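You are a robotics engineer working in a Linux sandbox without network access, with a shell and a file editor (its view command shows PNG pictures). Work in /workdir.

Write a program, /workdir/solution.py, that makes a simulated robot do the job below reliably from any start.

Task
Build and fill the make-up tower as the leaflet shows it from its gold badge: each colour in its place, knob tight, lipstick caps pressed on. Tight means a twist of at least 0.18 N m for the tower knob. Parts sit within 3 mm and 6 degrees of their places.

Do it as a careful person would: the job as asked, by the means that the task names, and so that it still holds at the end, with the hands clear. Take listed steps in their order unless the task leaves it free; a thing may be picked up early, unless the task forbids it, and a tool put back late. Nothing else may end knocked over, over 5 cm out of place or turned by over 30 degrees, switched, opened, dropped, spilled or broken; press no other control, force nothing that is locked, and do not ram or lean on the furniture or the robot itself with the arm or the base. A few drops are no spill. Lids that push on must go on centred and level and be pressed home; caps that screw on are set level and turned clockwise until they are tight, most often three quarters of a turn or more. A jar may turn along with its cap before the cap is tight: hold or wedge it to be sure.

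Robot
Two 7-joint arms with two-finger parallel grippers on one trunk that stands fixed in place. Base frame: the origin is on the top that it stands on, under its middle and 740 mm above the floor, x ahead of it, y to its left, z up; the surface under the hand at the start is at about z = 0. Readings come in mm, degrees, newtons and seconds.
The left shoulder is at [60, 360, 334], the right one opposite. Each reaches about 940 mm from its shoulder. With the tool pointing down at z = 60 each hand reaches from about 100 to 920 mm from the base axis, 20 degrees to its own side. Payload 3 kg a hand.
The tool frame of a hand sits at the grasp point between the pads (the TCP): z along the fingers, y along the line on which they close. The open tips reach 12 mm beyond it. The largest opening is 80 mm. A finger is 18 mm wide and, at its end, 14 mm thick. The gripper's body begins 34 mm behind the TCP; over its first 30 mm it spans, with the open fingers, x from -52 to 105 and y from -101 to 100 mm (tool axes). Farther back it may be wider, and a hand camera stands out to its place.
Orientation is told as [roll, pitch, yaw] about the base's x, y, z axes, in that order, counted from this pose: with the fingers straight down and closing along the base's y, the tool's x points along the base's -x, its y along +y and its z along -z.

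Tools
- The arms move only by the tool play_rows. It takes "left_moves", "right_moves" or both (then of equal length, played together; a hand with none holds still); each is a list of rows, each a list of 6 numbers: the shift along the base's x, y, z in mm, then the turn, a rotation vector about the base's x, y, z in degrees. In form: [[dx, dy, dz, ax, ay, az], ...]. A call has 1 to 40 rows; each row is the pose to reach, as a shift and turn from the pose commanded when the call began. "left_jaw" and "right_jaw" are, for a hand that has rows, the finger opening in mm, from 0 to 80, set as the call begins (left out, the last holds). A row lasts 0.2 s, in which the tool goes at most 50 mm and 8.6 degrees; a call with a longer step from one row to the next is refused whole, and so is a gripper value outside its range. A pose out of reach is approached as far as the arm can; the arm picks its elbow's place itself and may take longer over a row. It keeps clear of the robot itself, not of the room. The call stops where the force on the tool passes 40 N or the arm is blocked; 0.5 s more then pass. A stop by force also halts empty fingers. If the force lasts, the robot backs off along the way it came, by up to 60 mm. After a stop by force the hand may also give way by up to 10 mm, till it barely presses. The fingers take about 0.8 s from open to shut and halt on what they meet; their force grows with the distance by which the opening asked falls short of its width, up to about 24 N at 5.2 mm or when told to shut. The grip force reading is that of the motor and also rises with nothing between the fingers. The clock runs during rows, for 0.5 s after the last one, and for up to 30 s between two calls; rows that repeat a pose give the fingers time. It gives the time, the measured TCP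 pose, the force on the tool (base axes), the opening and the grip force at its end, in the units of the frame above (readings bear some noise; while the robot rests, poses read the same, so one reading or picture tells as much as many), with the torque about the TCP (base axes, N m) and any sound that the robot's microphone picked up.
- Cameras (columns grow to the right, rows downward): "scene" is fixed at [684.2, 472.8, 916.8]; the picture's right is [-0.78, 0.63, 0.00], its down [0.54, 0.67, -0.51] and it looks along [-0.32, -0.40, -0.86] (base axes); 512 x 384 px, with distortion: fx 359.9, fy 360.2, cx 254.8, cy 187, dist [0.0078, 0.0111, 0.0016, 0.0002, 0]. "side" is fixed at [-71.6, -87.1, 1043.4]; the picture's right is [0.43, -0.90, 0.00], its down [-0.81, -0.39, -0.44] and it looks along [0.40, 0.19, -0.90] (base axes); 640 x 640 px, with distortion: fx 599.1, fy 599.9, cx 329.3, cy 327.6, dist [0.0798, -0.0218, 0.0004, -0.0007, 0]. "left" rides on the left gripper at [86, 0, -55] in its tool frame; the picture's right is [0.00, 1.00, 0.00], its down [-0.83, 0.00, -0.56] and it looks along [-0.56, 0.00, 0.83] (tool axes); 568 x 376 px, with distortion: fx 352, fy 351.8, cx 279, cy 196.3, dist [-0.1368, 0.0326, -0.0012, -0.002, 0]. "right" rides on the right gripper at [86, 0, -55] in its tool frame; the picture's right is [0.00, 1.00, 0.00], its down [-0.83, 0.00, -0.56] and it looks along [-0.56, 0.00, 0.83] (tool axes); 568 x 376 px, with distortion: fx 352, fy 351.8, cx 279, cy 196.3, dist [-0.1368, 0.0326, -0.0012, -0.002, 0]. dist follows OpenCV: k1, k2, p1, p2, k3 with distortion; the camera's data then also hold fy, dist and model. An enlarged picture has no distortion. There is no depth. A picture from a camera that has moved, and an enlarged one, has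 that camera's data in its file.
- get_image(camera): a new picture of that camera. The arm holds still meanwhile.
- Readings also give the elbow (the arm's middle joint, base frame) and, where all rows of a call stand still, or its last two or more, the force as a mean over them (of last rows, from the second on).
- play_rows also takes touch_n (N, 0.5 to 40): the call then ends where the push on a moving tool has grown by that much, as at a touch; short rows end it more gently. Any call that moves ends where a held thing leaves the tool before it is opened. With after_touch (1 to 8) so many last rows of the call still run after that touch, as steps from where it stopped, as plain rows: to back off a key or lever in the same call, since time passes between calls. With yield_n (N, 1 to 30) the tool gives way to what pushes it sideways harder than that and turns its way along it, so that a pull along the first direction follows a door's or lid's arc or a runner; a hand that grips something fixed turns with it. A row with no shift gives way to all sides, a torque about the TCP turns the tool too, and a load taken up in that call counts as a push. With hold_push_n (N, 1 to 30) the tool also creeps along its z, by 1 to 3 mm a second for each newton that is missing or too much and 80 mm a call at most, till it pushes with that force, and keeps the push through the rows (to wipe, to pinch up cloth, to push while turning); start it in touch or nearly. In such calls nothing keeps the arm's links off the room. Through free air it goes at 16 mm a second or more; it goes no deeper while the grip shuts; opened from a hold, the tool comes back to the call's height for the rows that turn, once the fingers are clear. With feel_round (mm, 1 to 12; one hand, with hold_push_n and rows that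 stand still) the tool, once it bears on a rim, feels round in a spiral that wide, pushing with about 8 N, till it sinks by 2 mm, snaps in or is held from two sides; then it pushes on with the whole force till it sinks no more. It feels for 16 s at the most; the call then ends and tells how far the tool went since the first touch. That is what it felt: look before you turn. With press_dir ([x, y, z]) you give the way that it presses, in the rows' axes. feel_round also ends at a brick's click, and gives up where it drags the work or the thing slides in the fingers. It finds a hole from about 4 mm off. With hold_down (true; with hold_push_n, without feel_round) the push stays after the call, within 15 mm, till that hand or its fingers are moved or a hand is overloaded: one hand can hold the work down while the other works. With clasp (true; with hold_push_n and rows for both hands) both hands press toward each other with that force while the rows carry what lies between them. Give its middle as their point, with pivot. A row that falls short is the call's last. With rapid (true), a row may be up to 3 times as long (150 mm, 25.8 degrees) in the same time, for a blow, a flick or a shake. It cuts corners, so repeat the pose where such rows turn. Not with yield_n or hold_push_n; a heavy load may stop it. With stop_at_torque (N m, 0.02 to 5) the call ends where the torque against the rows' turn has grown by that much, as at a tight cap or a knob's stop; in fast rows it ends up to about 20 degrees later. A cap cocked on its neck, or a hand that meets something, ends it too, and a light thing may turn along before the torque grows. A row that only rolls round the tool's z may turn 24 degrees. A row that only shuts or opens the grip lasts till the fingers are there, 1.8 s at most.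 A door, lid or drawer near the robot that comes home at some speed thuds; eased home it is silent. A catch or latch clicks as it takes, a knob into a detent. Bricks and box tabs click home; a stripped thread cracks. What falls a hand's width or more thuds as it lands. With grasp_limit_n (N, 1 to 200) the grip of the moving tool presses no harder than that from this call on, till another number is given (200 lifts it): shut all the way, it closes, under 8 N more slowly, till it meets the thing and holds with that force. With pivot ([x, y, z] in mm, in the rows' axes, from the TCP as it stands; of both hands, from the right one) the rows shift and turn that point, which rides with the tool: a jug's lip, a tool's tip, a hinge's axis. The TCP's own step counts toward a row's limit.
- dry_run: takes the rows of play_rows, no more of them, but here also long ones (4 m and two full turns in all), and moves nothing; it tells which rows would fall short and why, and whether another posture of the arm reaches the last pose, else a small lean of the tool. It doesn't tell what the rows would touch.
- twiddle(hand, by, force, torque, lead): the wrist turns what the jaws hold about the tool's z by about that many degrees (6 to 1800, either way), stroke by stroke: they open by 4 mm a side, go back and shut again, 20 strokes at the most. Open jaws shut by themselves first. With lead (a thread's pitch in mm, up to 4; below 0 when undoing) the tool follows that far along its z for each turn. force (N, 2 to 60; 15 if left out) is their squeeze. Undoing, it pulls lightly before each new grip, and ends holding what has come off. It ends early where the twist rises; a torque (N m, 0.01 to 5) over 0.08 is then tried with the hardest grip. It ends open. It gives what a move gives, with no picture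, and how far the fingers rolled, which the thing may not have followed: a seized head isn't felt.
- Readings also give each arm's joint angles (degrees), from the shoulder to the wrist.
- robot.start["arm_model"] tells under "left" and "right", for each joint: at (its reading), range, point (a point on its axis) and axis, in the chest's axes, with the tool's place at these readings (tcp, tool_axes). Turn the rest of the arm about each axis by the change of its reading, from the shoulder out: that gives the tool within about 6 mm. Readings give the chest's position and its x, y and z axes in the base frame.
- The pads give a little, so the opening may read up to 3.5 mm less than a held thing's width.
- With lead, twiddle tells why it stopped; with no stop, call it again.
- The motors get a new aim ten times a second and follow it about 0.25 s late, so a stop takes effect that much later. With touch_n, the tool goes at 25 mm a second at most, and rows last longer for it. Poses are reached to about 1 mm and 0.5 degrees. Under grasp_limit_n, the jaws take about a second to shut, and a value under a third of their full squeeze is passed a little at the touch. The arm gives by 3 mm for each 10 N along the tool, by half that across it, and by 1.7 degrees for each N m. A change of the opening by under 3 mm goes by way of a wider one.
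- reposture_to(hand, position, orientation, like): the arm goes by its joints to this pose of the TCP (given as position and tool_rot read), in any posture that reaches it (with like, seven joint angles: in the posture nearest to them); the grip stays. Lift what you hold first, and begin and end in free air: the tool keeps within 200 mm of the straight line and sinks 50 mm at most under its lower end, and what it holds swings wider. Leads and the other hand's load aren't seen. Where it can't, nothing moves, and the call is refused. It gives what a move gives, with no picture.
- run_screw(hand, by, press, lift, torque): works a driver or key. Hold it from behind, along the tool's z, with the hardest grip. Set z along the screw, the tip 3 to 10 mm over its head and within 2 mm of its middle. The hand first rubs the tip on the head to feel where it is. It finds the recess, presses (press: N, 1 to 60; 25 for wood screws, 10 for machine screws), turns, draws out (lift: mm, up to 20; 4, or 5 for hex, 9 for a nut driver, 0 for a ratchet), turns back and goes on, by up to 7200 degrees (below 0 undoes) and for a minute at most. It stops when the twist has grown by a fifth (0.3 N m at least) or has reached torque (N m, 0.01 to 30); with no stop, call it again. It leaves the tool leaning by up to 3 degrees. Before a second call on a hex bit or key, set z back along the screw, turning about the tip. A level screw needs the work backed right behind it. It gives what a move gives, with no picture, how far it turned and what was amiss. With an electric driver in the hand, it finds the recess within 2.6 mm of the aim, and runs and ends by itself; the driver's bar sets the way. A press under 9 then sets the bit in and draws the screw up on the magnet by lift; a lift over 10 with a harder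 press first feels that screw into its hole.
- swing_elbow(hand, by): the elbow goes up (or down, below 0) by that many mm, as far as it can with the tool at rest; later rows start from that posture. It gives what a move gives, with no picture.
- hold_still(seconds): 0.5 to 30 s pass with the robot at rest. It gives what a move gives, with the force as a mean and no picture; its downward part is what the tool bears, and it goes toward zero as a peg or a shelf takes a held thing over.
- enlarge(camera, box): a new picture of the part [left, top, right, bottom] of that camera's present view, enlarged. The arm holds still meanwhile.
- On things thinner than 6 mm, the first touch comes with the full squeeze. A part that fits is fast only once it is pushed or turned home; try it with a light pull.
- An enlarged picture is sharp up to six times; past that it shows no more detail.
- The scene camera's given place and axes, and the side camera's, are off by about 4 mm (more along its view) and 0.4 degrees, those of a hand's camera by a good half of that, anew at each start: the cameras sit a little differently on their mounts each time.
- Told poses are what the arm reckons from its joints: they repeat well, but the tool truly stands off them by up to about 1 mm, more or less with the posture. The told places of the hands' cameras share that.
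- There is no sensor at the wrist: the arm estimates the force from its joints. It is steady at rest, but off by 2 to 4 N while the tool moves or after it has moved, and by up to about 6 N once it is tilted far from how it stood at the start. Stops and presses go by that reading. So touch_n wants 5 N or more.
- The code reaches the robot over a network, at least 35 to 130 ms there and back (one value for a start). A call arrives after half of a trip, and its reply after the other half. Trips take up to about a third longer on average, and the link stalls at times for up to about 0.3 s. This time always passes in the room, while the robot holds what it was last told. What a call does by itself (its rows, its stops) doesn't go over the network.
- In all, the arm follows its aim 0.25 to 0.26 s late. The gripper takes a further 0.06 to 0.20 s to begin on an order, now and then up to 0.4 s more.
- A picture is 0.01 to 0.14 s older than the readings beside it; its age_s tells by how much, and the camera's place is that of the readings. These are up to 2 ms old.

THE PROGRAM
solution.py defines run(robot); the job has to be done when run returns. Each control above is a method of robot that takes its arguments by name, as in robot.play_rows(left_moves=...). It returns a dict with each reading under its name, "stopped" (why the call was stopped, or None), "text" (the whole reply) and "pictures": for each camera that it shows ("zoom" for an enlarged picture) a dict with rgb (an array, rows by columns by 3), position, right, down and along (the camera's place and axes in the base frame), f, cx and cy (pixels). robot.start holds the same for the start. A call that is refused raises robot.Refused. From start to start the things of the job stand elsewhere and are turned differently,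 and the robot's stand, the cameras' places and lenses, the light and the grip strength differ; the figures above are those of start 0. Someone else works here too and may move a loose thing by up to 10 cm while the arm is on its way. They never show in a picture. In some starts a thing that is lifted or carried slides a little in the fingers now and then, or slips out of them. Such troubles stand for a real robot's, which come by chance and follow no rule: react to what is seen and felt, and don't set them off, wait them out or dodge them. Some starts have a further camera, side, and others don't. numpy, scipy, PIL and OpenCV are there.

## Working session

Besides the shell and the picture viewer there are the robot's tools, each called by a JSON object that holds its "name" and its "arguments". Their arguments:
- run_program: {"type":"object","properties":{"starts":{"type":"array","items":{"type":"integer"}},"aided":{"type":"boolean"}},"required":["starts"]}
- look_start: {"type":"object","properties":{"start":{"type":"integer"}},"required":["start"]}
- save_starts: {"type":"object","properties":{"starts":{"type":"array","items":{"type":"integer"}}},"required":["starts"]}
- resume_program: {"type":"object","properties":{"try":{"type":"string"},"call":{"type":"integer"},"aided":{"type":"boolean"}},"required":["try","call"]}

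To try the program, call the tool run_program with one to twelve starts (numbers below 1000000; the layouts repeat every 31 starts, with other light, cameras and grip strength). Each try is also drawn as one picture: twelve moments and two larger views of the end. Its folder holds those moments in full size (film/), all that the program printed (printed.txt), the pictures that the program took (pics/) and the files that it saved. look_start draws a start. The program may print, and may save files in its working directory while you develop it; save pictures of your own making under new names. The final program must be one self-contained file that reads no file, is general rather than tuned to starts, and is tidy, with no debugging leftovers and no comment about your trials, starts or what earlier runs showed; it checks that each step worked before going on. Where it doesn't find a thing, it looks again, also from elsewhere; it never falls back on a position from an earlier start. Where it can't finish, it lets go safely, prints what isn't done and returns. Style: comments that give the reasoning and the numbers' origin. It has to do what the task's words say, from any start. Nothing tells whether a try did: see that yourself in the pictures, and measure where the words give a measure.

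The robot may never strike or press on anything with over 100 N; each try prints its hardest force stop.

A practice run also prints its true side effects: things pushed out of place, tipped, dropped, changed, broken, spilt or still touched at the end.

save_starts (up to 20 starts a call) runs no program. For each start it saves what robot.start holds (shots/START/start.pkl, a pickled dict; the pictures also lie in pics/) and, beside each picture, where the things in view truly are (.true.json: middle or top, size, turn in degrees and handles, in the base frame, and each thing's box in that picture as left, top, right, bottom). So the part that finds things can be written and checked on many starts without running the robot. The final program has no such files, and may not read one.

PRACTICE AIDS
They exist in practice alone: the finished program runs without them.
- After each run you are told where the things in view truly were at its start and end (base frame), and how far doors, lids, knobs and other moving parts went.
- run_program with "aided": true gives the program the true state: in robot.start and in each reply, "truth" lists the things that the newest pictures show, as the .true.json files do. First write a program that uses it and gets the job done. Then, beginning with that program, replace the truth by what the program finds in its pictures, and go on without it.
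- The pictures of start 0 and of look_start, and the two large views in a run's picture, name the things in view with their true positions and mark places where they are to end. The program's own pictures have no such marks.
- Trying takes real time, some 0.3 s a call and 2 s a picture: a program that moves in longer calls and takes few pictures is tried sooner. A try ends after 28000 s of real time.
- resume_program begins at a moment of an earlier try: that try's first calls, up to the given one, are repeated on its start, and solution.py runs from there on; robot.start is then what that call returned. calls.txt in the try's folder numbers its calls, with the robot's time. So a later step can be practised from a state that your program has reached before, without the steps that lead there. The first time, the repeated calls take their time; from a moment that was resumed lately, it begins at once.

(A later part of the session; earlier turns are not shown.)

View /workdir/dev/m.png

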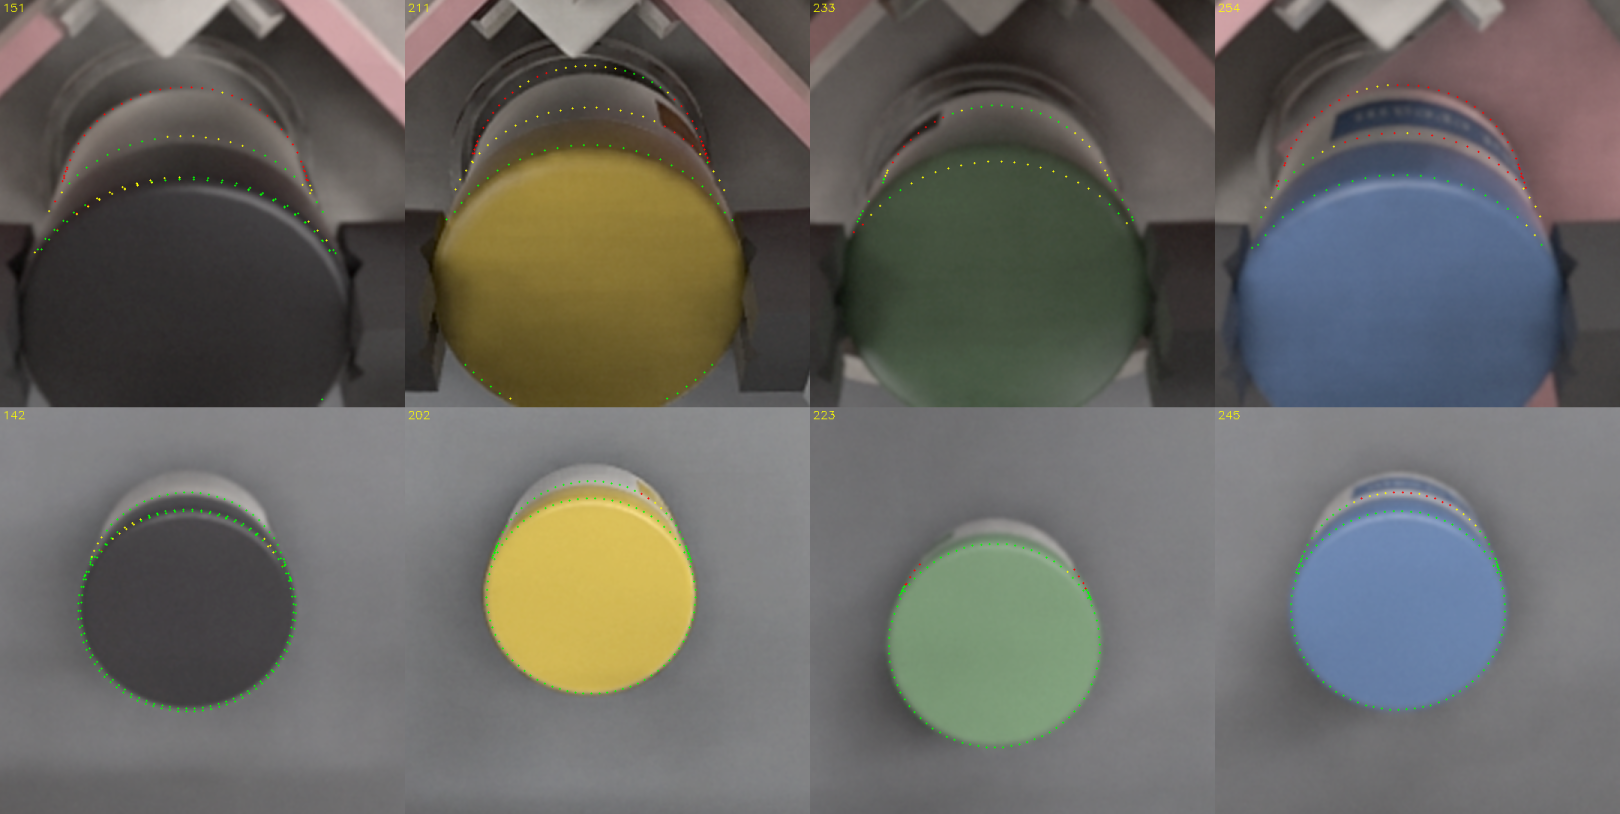

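```bash
cd /workdir; ls; ls dev src runs; wc -l src/*.py dev/*.py
```

```text
dev
pics
runs
shots
solution.py
src
start0
dev:
__pycache__
blind.py
build.py
calls.py
col.py
common.py
dev
g1.pkl
g2.pkl
harness.py
k0.py
k1.py
lib0.py
m.png
m2.png
m2.py
m3.py
m4.py
m5.py
meas.py
mk.py
mock.py
mont.py
ov.py
rep.py
room.py
runs
see.py
survey0.py
t1.py
t2.py
t3.py
t4.py
t5.py
t6.py
t7.py
t8.py
t9.py

runs:
003_start0
004_start1
005_start1
006_start32
007_start1
008_start1
009_start1
010_start3
010_start7
011_start12
011_start14
011_start15
011_start17
011_start19
011_start2
011_start22
011_start23
011_start25
011_start9
012_start1
013_start1
013_start2
013_start4
014_start1
014_start2
014_start4

src:
a_base.py
b_parts.py
c_vision.py
d_arm.py
e_rig.py
f_job.py
   162 src/a_base.py
    32 src/b_parts.py
   386 src/c_vision.py
   133 src/d_arm.py
   139 src/e_rig.py
   408 src/f_job.py
     6 dev/blind.py
     8 dev/build.py
    14 dev/calls.py
    26 dev/col.py
    19 dev/common.py
    53 dev/harness.py
    37 dev/k0.py
    14 dev/k1.py
    37 dev/lib0.py
    16 dev/m2.py
    37 dev/m3.py
    18 dev/m4.py
    34 dev/m5.py
    59 dev/meas.py
    16 dev/mk.py
   123 dev/mock.py
     9 dev/mont.py
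    10 dev/ov.py
    42 dev/rep.py
    15 dev/room.py
    13 dev/see.py
    32 dev/survey0.py
    55 dev/t1.py
     7 dev/t2.py
    15 dev/t3.py
    10 dev/t4.py
    11 dev/t5.py
     9 dev/t6.py
    32 dev/t7.py
    12 dev/t8.py
    14 dev/t9.py
  2063 total
```

```bash
cd /workdir; cat src/a_base.py src/b_parts.py
```

```text
"""Builds and fills the make-up tower with two arms and their hand cameras."""
import itertools
from collections import namedtuple
from contextlib import suppress
from copy import copy

import cv2
import numpy as np
from scipy.ndimage import map_coordinates
from scipy.optimize import least_squares
from scipy.spatial.transform import Rotation

HANDS = ("left", "right")


class Trouble(Exception):
    """A step did not work out; whoever catches it tries again or gives up."""


# ---------------------------------------------------------------- poses and solids
# Poses are 4 x 4 matrices. Lengths are in mm, angles in degrees.

def shift(x=0.0, y=0.0, z=0.0):
    pose = np.eye(4)
    pose[:3, 3] = x, y, z
    return pose


def turn(x=0.0, y=0.0, z=0.0):
    """The turn by this rotation vector."""
    pose = np.eye(4)
    pose[:3, :3] = Rotation.from_rotvec([x, y, z], degrees=True).as_matrix()
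    return pose


def inverse(pose):
    return np.linalg.inv(pose)


def carried(pose, points):
    """The points, given in the pose's frame, in the outer frame."""
    return np.asarray(points, float) @ pose[:3, :3].T + pose[:3, 3]


def difference(start, goal):
    """Shift and rotation vector from start to goal, in the outer axes."""
    spin = Rotation.from_matrix(goal[:3, :3] @ start[:3, :3].T)
    return np.r_[goal[:3, 3] - start[:3, 3], spin.as_rotvec(degrees=True)]


def nudged(pose, change):
    """The counterpart of difference: the pose after that shift and turn."""
    moved = turn(*change[3:]) @ pose
    moved[:3, 3] = pose[:3, 3] + change[:3]
    return moved


def heading(pose):
    return np.degrees(np.arctan2(pose[1, 0], pose[0, 0]))


def slant(pose):
    """The angle between the pose's z and the vertical."""
    return np.degrees(np.arccos(np.clip(pose[2, 2], -1, 1)))


def apart(a, b):
    """The level distance between two poses."""
    return np.linalg.norm(a[:2, 3] - b[:2, 3])


def unit(vectors):
    return vectors / (np.linalg.norm(vectors, axis=-1, keepdims=True) + 1e-12)


# A box, or a cylinder along its z. A cylinder may have a bore and a rounded upper edge.
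Solid = namedtuple("Solid", "pose half paint round bore fillet", defaults=(False, 0.0, 0.0))


def cylinder(radius, low, high, paint=None, x=0.0, y=0.0, bore=0.0, fillet=0.0):
    half = np.array([radius, radius, (high - low) / 2])
    return Solid(shift(x, y, (low + high) / 2), half, paint, True, bore, fillet)


def box(xs, ys, zs, paint=None):
    spans = np.array([xs, ys, zs], float)
    return Solid(shift(*spans.mean(1)), np.abs(spans[:, 1] - spans[:, 0]) / 2, paint)


def placed(pose, solids):
    return [solid._replace(pose=pose @ solid.pose) for solid in solids]


def fourfold(solids):
    return [solid for k in range(4) for solid in placed(turn(z=90 * k), solids)]


def distance(points, solid):
    """From each point to the solid's surface, below zero inside it."""
    local = (points - solid.pose[:3, 3]) @ solid.pose[:3, :3]
    if solid.round:
        radius = np.hypot(local[..., 0], local[..., 1])
        wall = np.maximum(radius - solid.half[0], solid.bore - radius if solid.bore else -np.inf)
        out = np.stack([wall, np.abs(local[..., 2]) - solid.half[2]], -1)
    else:
        out = np.abs(local) - solid.half
    return np.linalg.norm(np.maximum(out, 0), axis=-1) + np.minimum(out.max(-1), 0)


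def clearance(centres, radii, solids, enough=40.0):
    """The least gap between balls (the last but one axis) and solids, up to `enough`."""
    gap = np.full(centres.shape[:-2], enough)
    each = centres.reshape(-1, *centres.shape[-2:])
    low, high = each.min(0) - radii[:, None] - enough, each.max(0) + radii[:, None] + enough
    for solid in solids:
        extent = np.abs(solid.pose[:3, :3]) @ solid.half
        middle = solid.pose[:3, 3]
        near = ((middle + extent > low) & (middle - extent < high)).all(1)
        if near.any():
            gap = np.minimum(gap, (distance(centres[..., near, :], solid) - radii[near]).min(-1))
    return gap


def round_span(start, rays, radius):
    """Where rays enter and leave an endless cylinder about the z axis."""
    square = rays[:, 0] ** 2 + rays[:, 1] ** 2 + 1e-12
    middle = -(rays[:, :2] @ start[:2]) / square
    half = middle ** 2 - (start[:2] @ start[:2] - radius ** 2) / square
    half = np.where(half > 0, np.sqrt(np.abs(half)), -np.inf)
    return middle - half, middle + half


def cast(origin, rays, solids):
    """For each ray, the number of the first solid that it meets (or -1) and the normal there."""
    depth, which = np.full(len(rays), np.inf), np.full(len(rays), -1)
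    normals = np.tile([0.0, 0.0, 1.0], (len(rays), 1))
    for number, solid in enumerate(solids):
        towards = solid.pose[:3, 3] - origin
        along = rays @ towards
        near = np.flatnonzero(towards @ towards - along * np.abs(along) < solid.half @ solid.half)
        if not len(near):
            continue
        start, local = -towards @ solid.pose[:3, :3], rays[near] @ solid.pose[:3, :3] + 1e-12
        enter = (-np.sign(local) * solid.half - start) / local
        leave = (np.sign(local) * solid.half - start) / local
        if solid.round:
            enter[:, 1] = -np.inf
            enter[:, 0], leave[:, 0] = round_span(start, local, solid.half[0])
        face, first, last = enter.argmax(1), enter.max(1), leave.min(1)
        normal = -np.eye(3)[face] * np.sign(local)
        if solid.round:
            inside = np.zeros(len(near), bool)
            if solid.bore:
                opens, closes = round_span(start, local, solid.bore)
                inside = (opens < first) & (first < closes)
                first = np.where(inside, closes, first)
            outward = unit((start + np.clip(first, 0, 1e4)[:, None] * local) * [1, 1, 0])
            normal = np.where(inside[:, None], -outward, np.where(face[:, None] == 0, outward, normal))
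        hit = (0 < first) & (first < last) & (first < depth[near])
        depth[near[hit]], which[near[hit]] = first[hit], number
        normals[near[hit]] = normal[hit] @ solid.pose[:3, :3].T
    return which, normals, depth


# ---------------------------------------------------------------- the things
# Sizes are measured in close pictures. Each thing's frame lies at the middle of its foot.

POTS = ("black", "yellow", "green", "blue")
LIPSTICKS = ("purple", "pink", "orange", "red")
FLOOR, DECK = 14.0, 70.0  # the heights on which the fins and pots, and the tray, come to rest
RING, SOCKET, FIN_MIDDLE = 53.2, 39.8, 48.0  # distances from the tower's axis

SHAPES = {
    "base": [cylinder(83, 0, FLOOR, "white"), cylinder(87, 1.4, 24.2, "white", bore=83),
             box((-13, 13), (-13, 13), (FLOOR, DECK), "white"), box((-8, 8), (-8, 8), (DECK, 74.6), "white"),
             cylinder(3, 74.6, 90, "gold"),
             *fourfold([cylinder(23, FLOOR, 19, "white", RING / 2 ** 0.5, RING / 2 ** 0.5, bore=20.3),
                        *[box((13, 19), (1.75 * side, 4.75 * side), (FLOOR, 66), "white") for side in (-1, 1)],
                        *[box((76, 83), (1.75 * side, 4.75 * side), (FLOOR, 26), "white") for side in (-1, 1)]])],
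    "fin": [box((-34, 34), (-1.5, 1.5), (0, 55), "fin")],
    "tray": [cylinder(56.5, 0, 6, "white", bore=11.9),
             *fourfold([box((8.35, 12), (-12, 12), (0, 6), "white"),
                        cylinder(13.9, 6, 22, "white", SOCKET, bore=10.8)])],
    "knob": [cylinder(12.5, 0, 3.5, "gold"), cylinder(8, 3.5, 18, "gold"), cylinder(13, 18, 36, "gold", fillet=2.5)],
    "cap": [cylinder(10.3, 0, 37, "gold", fillet=0.5)],
    **{colour: [cylinder(19, 0, 21, "white"), cylinder(19.6, 21, 33, colour, fillet=1.5)] for colour in POTS},
    **{colour: [cylinder(10, 0, 34, colour), cylinder(7.5, 34, 52, "gold"), cylinder(6, 52, 62, colour, fillet=4)]
       for colour in LIPSTICKS},
    "black": [cylinder(19, 0, 21, "white"), cylinder(19.6, 21, 32.9, "black", fillet=1.5),
              cylinder(19.6, 32.9, 33, "shine", fillet=1.5)],
    "leaflet": placed(turn(y=-60), [box((0, 300), (-215, 215), (-6, 6))]),
    "fin rack": [box((-20, 20), (-60, 60), (0, 15), "dark wood")],
    "wooden rack": [box((-95, 95), (-22, 22), (0, 15), "wood")],
}
```

```bash
cd /workdir; cat src/d_arm.py src/e_rig.py
```

```text
# ---------------------------------------------------------------- the arms

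DOWN = np.diag([-1.0, 1.0, -1.0, 1.0])  # the tool's axes at roll, pitch and yaw zero
CAMERA = shift(86, 0, -55) @ turn(y=-34.18) @ turn(z=90)  # the hand camera in the tool frame, as told
PAD = 3.5  # the pads run from 5 behind the TCP to 12 beyond it; this is their middle

# The post between the arms with its foot and bracket, measured in pictures.
POST = [cylinder(50, 0, 50), cylinder(44, 50, 88), box((-125, 72), (-26, 26), (88, 104)),
        cylinder(27, 104, 118, None, -98), cylinder(16, 104, 1200)]


def tool_pose(position, yaw, lean=0.0):
    """Fingers down; a lean above zero lifts the camera's side of the hand."""
    return shift(*position) @ turn(z=yaw) @ turn(y=lean) @ DOWN


def beads(start, end, count, radius):
    return np.c_[np.linspace(start, end, count), np.full(count, radius)]


def hand_balls(opening):
    """Balls (x, y, z, radius) in the tool frame that fill the gripper.

    A finger is 14 thick at its pad and flares to 26 at 21 behind the TCP.
    """
    balls = [beads((x, -89, -46), (x, 89, -46), 15, 12) for x in (-8, 8)]
    balls += [beads((0, -72, -72), (0, 72, -72), 7, 30), beads((0, -72, -122), (0, 72, -122), 2, 22),
              beads((-39, 0, -57), (-39, 0, -76), 2, 16), beads((88, 0, -64), (88, 0, -64), 1, 22),
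              beads((40, 0, -86), (60, 0, -78), 2, 10), beads((0, 0, -128), (0, 0, -215), 3, 47)]
    for side, x in itertools.product((-1, 1), (-7, 0, 7)):
        tip, knuckle = side * (opening / 2 + 12), side * (opening / 2 + 24)
        balls += [beads((x, tip, 10), (1.1 * x, knuckle, -21), 6, 2),
                  beads((x, side * (opening / 2 + 2), 10), (1.1 * x, knuckle, -30), 2, 2)]
    return np.vstack(balls)


class Arm:
    """The kinematics and bulk of one arm, from the model that the robot tells."""

    def __init__(self, model, chest):
        self.at = np.array(model["at"], float)
        self.low, self.high = np.array(model["range"], float).T
        self.points = carried(chest, model["point"])
        self.axes = unit(np.array(model["axis"]) @ chest[:3, :3].T)
        self.tool_at = shift(*carried(chest, model["tcp"]))
        axes = chest[:3, :3] @ np.array(model["tool_axes"]).T
        self.tool_at[:3, :3] = Rotation.from_matrix(axes).as_matrix()
        self.shoulder = shoulder = self.points[0]
        upper, elbow, wrist = self.points[2:5]
        forearm = wrist + self.axes[4] * ((elbow - wrist) @ self.axes[4])
        # The links are tubes of some 115 across; the joints' housings stand out along their axes.
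        links = {1: [beads(shoulder - 72 * self.axes[1], shoulder + 72 * self.axes[1], 3, 58)],
                 2: [beads(shoulder, upper, 6, 60)[1:]],
                 3: [beads(elbow - 55 * self.axes[3], elbow + 55 * self.axes[3], 3, 58)],
                 4: [beads(forearm, wrist, 7, 56)[:-1]],
                 5: [beads(wrist - 75 * self.axes[5], wrist + 75 * self.axes[5], 3, 52)]}
        self.link_of = np.concatenate([[k] * len(b) for k, rows in links.items() for b in rows])
        self.link_balls = np.vstack([b for rows in links.values() for b in rows])
        x, y = shoulder[:2]
        self.foot = [cylinder(74, 0, 25, None, x, y), cylinder(64, 25, 140, None, x, y),
                     cylinder(57, 140, 390, None, x, y),
                     box((x - 155, x), (y - 95, y + 95), (0, 25)), box((x - 130, x), (y - 65, y + 65), (25, 110))]

    def links(self, joints):
        """For rows of joint angles, how each link has moved from the model's posture."""
        angles = np.radians(joints - self.at)
        step = np.tile(np.eye(4), (len(joints), 1, 1))
        moves = [step.copy()]
        for axis, point, angle in zip(self.axes, self.points, angles.T):
            step[:, :3, :3] = Rotation.from_rotvec(angle[:, None] * axis).as_matrix()
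            step[:, :3, 3] = point - step[:, :3, :3] @ point
            moves.append(moves[-1] @ step)
        return np.stack(moves, 1)

    def tool(self, joints):
        return self.links(joints)[:, 7] @ self.tool_at

    def balls(self, joints, in_hand):
        """Centres and radii of the links' balls, followed by those given in the tool frame."""
        links = self.links(joints)
        moves = links[:, self.link_of]
        on_arm = np.einsum("nbij,bj->nbi", moves[..., :3, :3], self.link_balls[:, :3]) + moves[..., :3, 3]
        tool = links[:, 7] @ self.tool_at
        on_tool = in_hand[:, :3] @ tool[:, :3, :3].transpose(0, 2, 1) + tool[:, None, :3, 3]
        return np.concatenate([on_arm, on_tool], 1), np.r_[self.link_balls[:, 3], in_hand[:, 3]]

    def slack(self, joints):
        """How far the joints are from their nearest end."""
        return np.minimum(joints - self.low, self.high - joints).min(-1)

    def solve(self, poses, joints, rounds=40, wrap=True):
        """Joint angles for the poses by damped least squares from these, and which are reached."""
        joints = np.array(joints, float)
        low, high = self.low + 1.5, self.high - 1.5
        middle = (low[6] + high[6]) / 2
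        low[6], high[6] = -np.inf, np.inf  # the last joint is wrapped into its range afterwards
        for k in range(rounds + 1):
            links = self.links(joints)
            tool = links[:, 7] @ self.tool_at
            spin = Rotation.from_matrix(poses[:, :3, :3] @ tool[:, :3, :3].transpose(0, 2, 1))
            error = np.c_[(poses[:, :3, 3] - tool[:, :3, 3]) / 300, spin.as_rotvec()]
            if k == rounds:
                break
            axes = np.einsum("nkij,kj->nki", links[:, :7, :3, :3], self.axes)
            points = np.einsum("nkij,kj->nki", links[:, :7, :3, :3], self.points) + links[:, :7, :3, 3]
            slopes = np.concatenate([np.cross(axes, tool[:, None, :3, 3] - points) / 300, axes], 2)
            # The spare freedom keeps the elbow up and eases joints out of the last 15 degrees of their range.
            wish = np.radians(np.maximum(low + 15 - joints, 0) - np.maximum(joints - high + 15, 0))
            wish[:, 2] -= np.radians(joints[:, 2]) / 2
            wish *= 0.3 * (k < rounds - 4)
            # A joint that is pressed against its end leaves the work to the others.
            pull = np.einsum("nki,ni->nk", slopes, error)
            slopes[((joints <= low) & (pull < 0)) | ((joints >= high) & (pull > 0))] = 0
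            rest = error - np.einsum("nki,nk->ni", slopes, wish)
            square = slopes.transpose(0, 2, 1) @ slopes + 1e-3 * np.eye(6)
            step = wish + (slopes @ np.linalg.solve(square, rest[..., None]))[..., 0]
            step *= np.minimum(1, 0.4 / (np.abs(step).max(1, keepdims=True) + 1e-9))
            joints = np.clip(joints + np.degrees(step), low, high)
        if wrap:
            joints[:, 6] = (joints[:, 6] - middle + 180) % 360 - 180 + middle
        return joints, (np.linalg.norm(error, axis=1) < 1 / 300) & (self.slack(joints) > 1)

    def seeds(self, poses):
        """Starting angles: elbow up, and swung round to face each pose."""
        towards = poses[:, :3, 3] - 150 * poses[:, :3, 2] - self.shoulder
        joints = np.tile([0.0, 10, 0, 130, 0, 50, 0], (len(poses), 1))
        joints[:, 0] += np.degrees(np.arctan2(towards[:, 1], towards[:, 0])) * self.axes[0, 2]
        # The last joint starts so that the hand is already turned the right way round.
        reached = self.tool(joints)
        spin = Rotation.from_matrix(reached[:, :3, :3].transpose(0, 2, 1) @ poses[:, :3, :3]).as_quat()
        joints[:, 6] += np.degrees(2 * np.arctan2(spin[:, 2], spin[:, 3])) * (self.axes[6] @ self.tool_at[:3, 2])
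        return joints


# ---------------------------------------------------------------- driving a hand

TRAVEL = 210.0  # the TCP's height on the way: a fin hangs 43 below it, and the full tower is 147 high
HOVER = 80.0  # this far over a thing the hand camera has it in the middle of its picture
TABLE = box((-2000, 2000), (-2000, 2000), (-50, 0))


def raised(pose, height=TRAVEL):
    return shift(z=max(0, height - pose[2, 3])) @ pose


def paced(poses, step=45.0, angle=7.5):
    """Rows at an even pace along a string of poses. A row may go 50 mm and turn 8.6 degrees."""
    changes = np.array([difference(a, b) for a, b in zip(poses, poses[1:])])
    lengths = np.maximum(np.linalg.norm(changes[:, :3], axis=1) / step, np.linalg.norm(changes[:, 3:], axis=1) / angle)
    ends = np.cumsum(lengths + 1e-9)
    marks = np.linspace(0, ends[-1], int(ends[-1]) + 2)[1:]
    legs = np.minimum(np.searchsorted(ends, marks), len(ends) - 1)
    return [nudged(poses[k + 1], changes[k] * (mark - ends[k]) / (lengths[k] + 1e-9)) for k, mark in zip(legs, marks)]


class Hand:
    """One arm with its gripper, its camera and what it holds."""

    def __init__(self, robot, name):
        chest = shift(*robot.start["chest position"])
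        chest[:3, :3] = np.array(robot.start["chest axes"]).T
        self.robot, self.name, self.arm = robot, name, Arm(robot.start["arm_model"][name], chest)
        self.side = 1 if name == "left" else -1
        self.mount = np.eye(4)  # how the camera sits off its told place
        self.greys, self.offsets = [], []
        self.load = self.held = None  # the thing in the fingers, and its pose in the tool frame
        # High up before its own shoulder, a hand is out of the other one's way.
        self.rest = tool_pose((360, 440 * self.side, 560), 0)
        self.resting = self.bulk(self.arm.solve(self.rest[None], self.arm.seeds(self.rest[None]))[0][0])
        self.aim, self.readings = np.eye(4), 0
        self.read(robot.start)

    def read(self, reply):
        """Takes in the readings. The arm repeats more finely than they tell, so its aim follows their mean."""
        self.pose = shift(*reply[self.name + "_position"])
        self.pose[:3, :3] = Rotation.from_euler("xyz", reply[self.name + "_tool_rot"], degrees=True).as_matrix()
        self.pose = self.pose @ DOWN
        self.joints = np.array(reply[self.name + "_joint angles"], float)
        self.width = reply[self.name + "_width"]
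        self.force, self.torque = (np.array(reply[self.name + key]) for key in ("_force", "_ft_torque"))
        off = difference(self.aim, self.pose)
        lost = reply["stopped"] or np.linalg.norm(off[:3]) > 2.5 or np.linalg.norm(off[3:]) > 1.5
        self.readings = 1 if lost else min(self.readings + 1, 6)
        self.aim = nudged(self.aim, off / self.readings)
        if self.load:
            self.load.pose = self.pose @ self.held

    def rows(self, poses):
        return {self.name + "_moves": [difference(self.aim, pose).tolist() for pose in poses]}

    def play(self, poses, jaw=None, **options):
        """Goes through the poses and tells why it stopped, if it did."""
        if jaw is not None:
            options[self.name + "_jaw"] = float(jaw)
        while poses:
            # A call has 40 rows at most, and its rotation vectors have to stay under half a turn.
            turns = np.array([np.linalg.norm(difference(self.aim, pose)[3:]) for pose in poses[:40]])
            count = np.argmax(np.r_[turns, 180] > 160)
            reply = self.robot.play_rows(**self.rows(poses[:count]), **options)
            self.aim, poses = poses[count - 1], poses[count:]
            self.read(reply)
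            if reply["stopped"]:
                return reply["stopped"]
            poses = poses and paced([self.aim, poses[0]], 48, 8.2) + poses[1:]
            options.pop(self.name + "_jaw", None)
        return None

    def line(self, *goals, step=45.0, **options):
        """Straight from goal to goal."""
        legs = zip([self.aim, *goals], goals)
        return self.play([pose for leg in legs for pose in paced(leg, step)], **options)

    def jaws(self, opening, **options):
        self.play([self.aim], opening, **options)

    def can_follow(self, poses):
        """Whether the robot itself finds all of these poses in reach."""
        poses = poses[::-max(3, len(poses) // 39 + 1)][::-1]
        return "fall short" not in self.robot.dry_run(**self.rows(poses))["text"]

    def bulk(self, joints):
        """The arm as solids, for the other one to keep off."""
        centres, radii = self.arm.balls(joints[None], beads((0, 0, -30), (0, 0, -200), 3, 105))
        return [cylinder(r, z - r, z + r, None, x, y) for (x, y, z), r in zip(centres[0], radii)] + self.arm.foot

    def look(self):
        """A new picture. The colour cast belongs to the camera, the brightness to each picture."""
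        data = self.robot.get_image(camera=self.name)["pictures"][self.name]
        grey = table_grey(data["rgb"])
        self.greys.append(grey / grey.mean())
        # The cast is taken from the first pictures, which show mostly table.
        grey = np.median(self.greys[:5], 0) * grey.mean()
        # The camera's told place is steadier than the readings, but stands off them by a fixed shift.
        tool = camera_pose(data) @ inverse(CAMERA)
        self.offsets.append(self.pose[:3, 3] - tool[:3, 3])
        self.pose = shift(*np.mean(self.offsets, 0)) @ tool
        if self.load:
            self.load.pose = self.pose @ self.held
        half = self.width / 2
        fingers = [solid for side in (-1, 1)
                   for solid in (box((-10.5, 10.5), (side * (half - 1.5), side * (half + 15)), (-7, 11)),
                                 box((-12, 12), (side * (half + 2), side * (half + 28)), (-40, -5)))]
        return Picture(data, grey, self.pose @ CAMERA @ self.mount, placed(self.pose, fingers))

    def calibrate(self, pictures):
        """Finds the camera's true place on its mount from the open fingers, and corrects the pictures.

        The black pads show two sure edges: the tip, and the seam to the white finger. Their places
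        are means over many pictures. The unpainted boxes keep all other edges out of the fit.
        """
        pads, fingers = [], []
        for side in (-1, 1):
            inner, groove, seam, outer = side * (self.width / 2 + np.array([0, 3.5, 9.4, 14]))
            pads.append(box((0, 9), (groove, seam), (-3, 9.3), "pad"))
            fingers += [box((0, 9), (seam, outer), (-3, 9.3), "white"), box((-9, 9.1), (inner, groove), (-3, 9.4)),
                        box((-9, 9.1), (inner, outer), (-9, -3))]
        changes = []
        for picture in pictures:
            tool, bare = picture.camera @ inverse(CAMERA), copy(picture)
            bare.riders = []
            mount = fit([bare], pads, tool, placed(tool, fingers), (0,) * 6, reaches=(7, 4, 2, 1, 0.7),
                        camera_spread=(2, 2, 3, 0.1, 0.1, 0.15))[1]
            changes.append(difference(np.eye(4), mount))
        self.mount = nudged(np.eye(4), np.median(changes, 0))
        for picture in pictures:
            picture.camera = picture.camera @ self.mount


def camera_at(position, yaw, lean):
    """The tool pose that has the hand camera at this position."""
    return tool_pose(position, yaw, lean) @ shift(*-CAMERA[:3, 3])
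```

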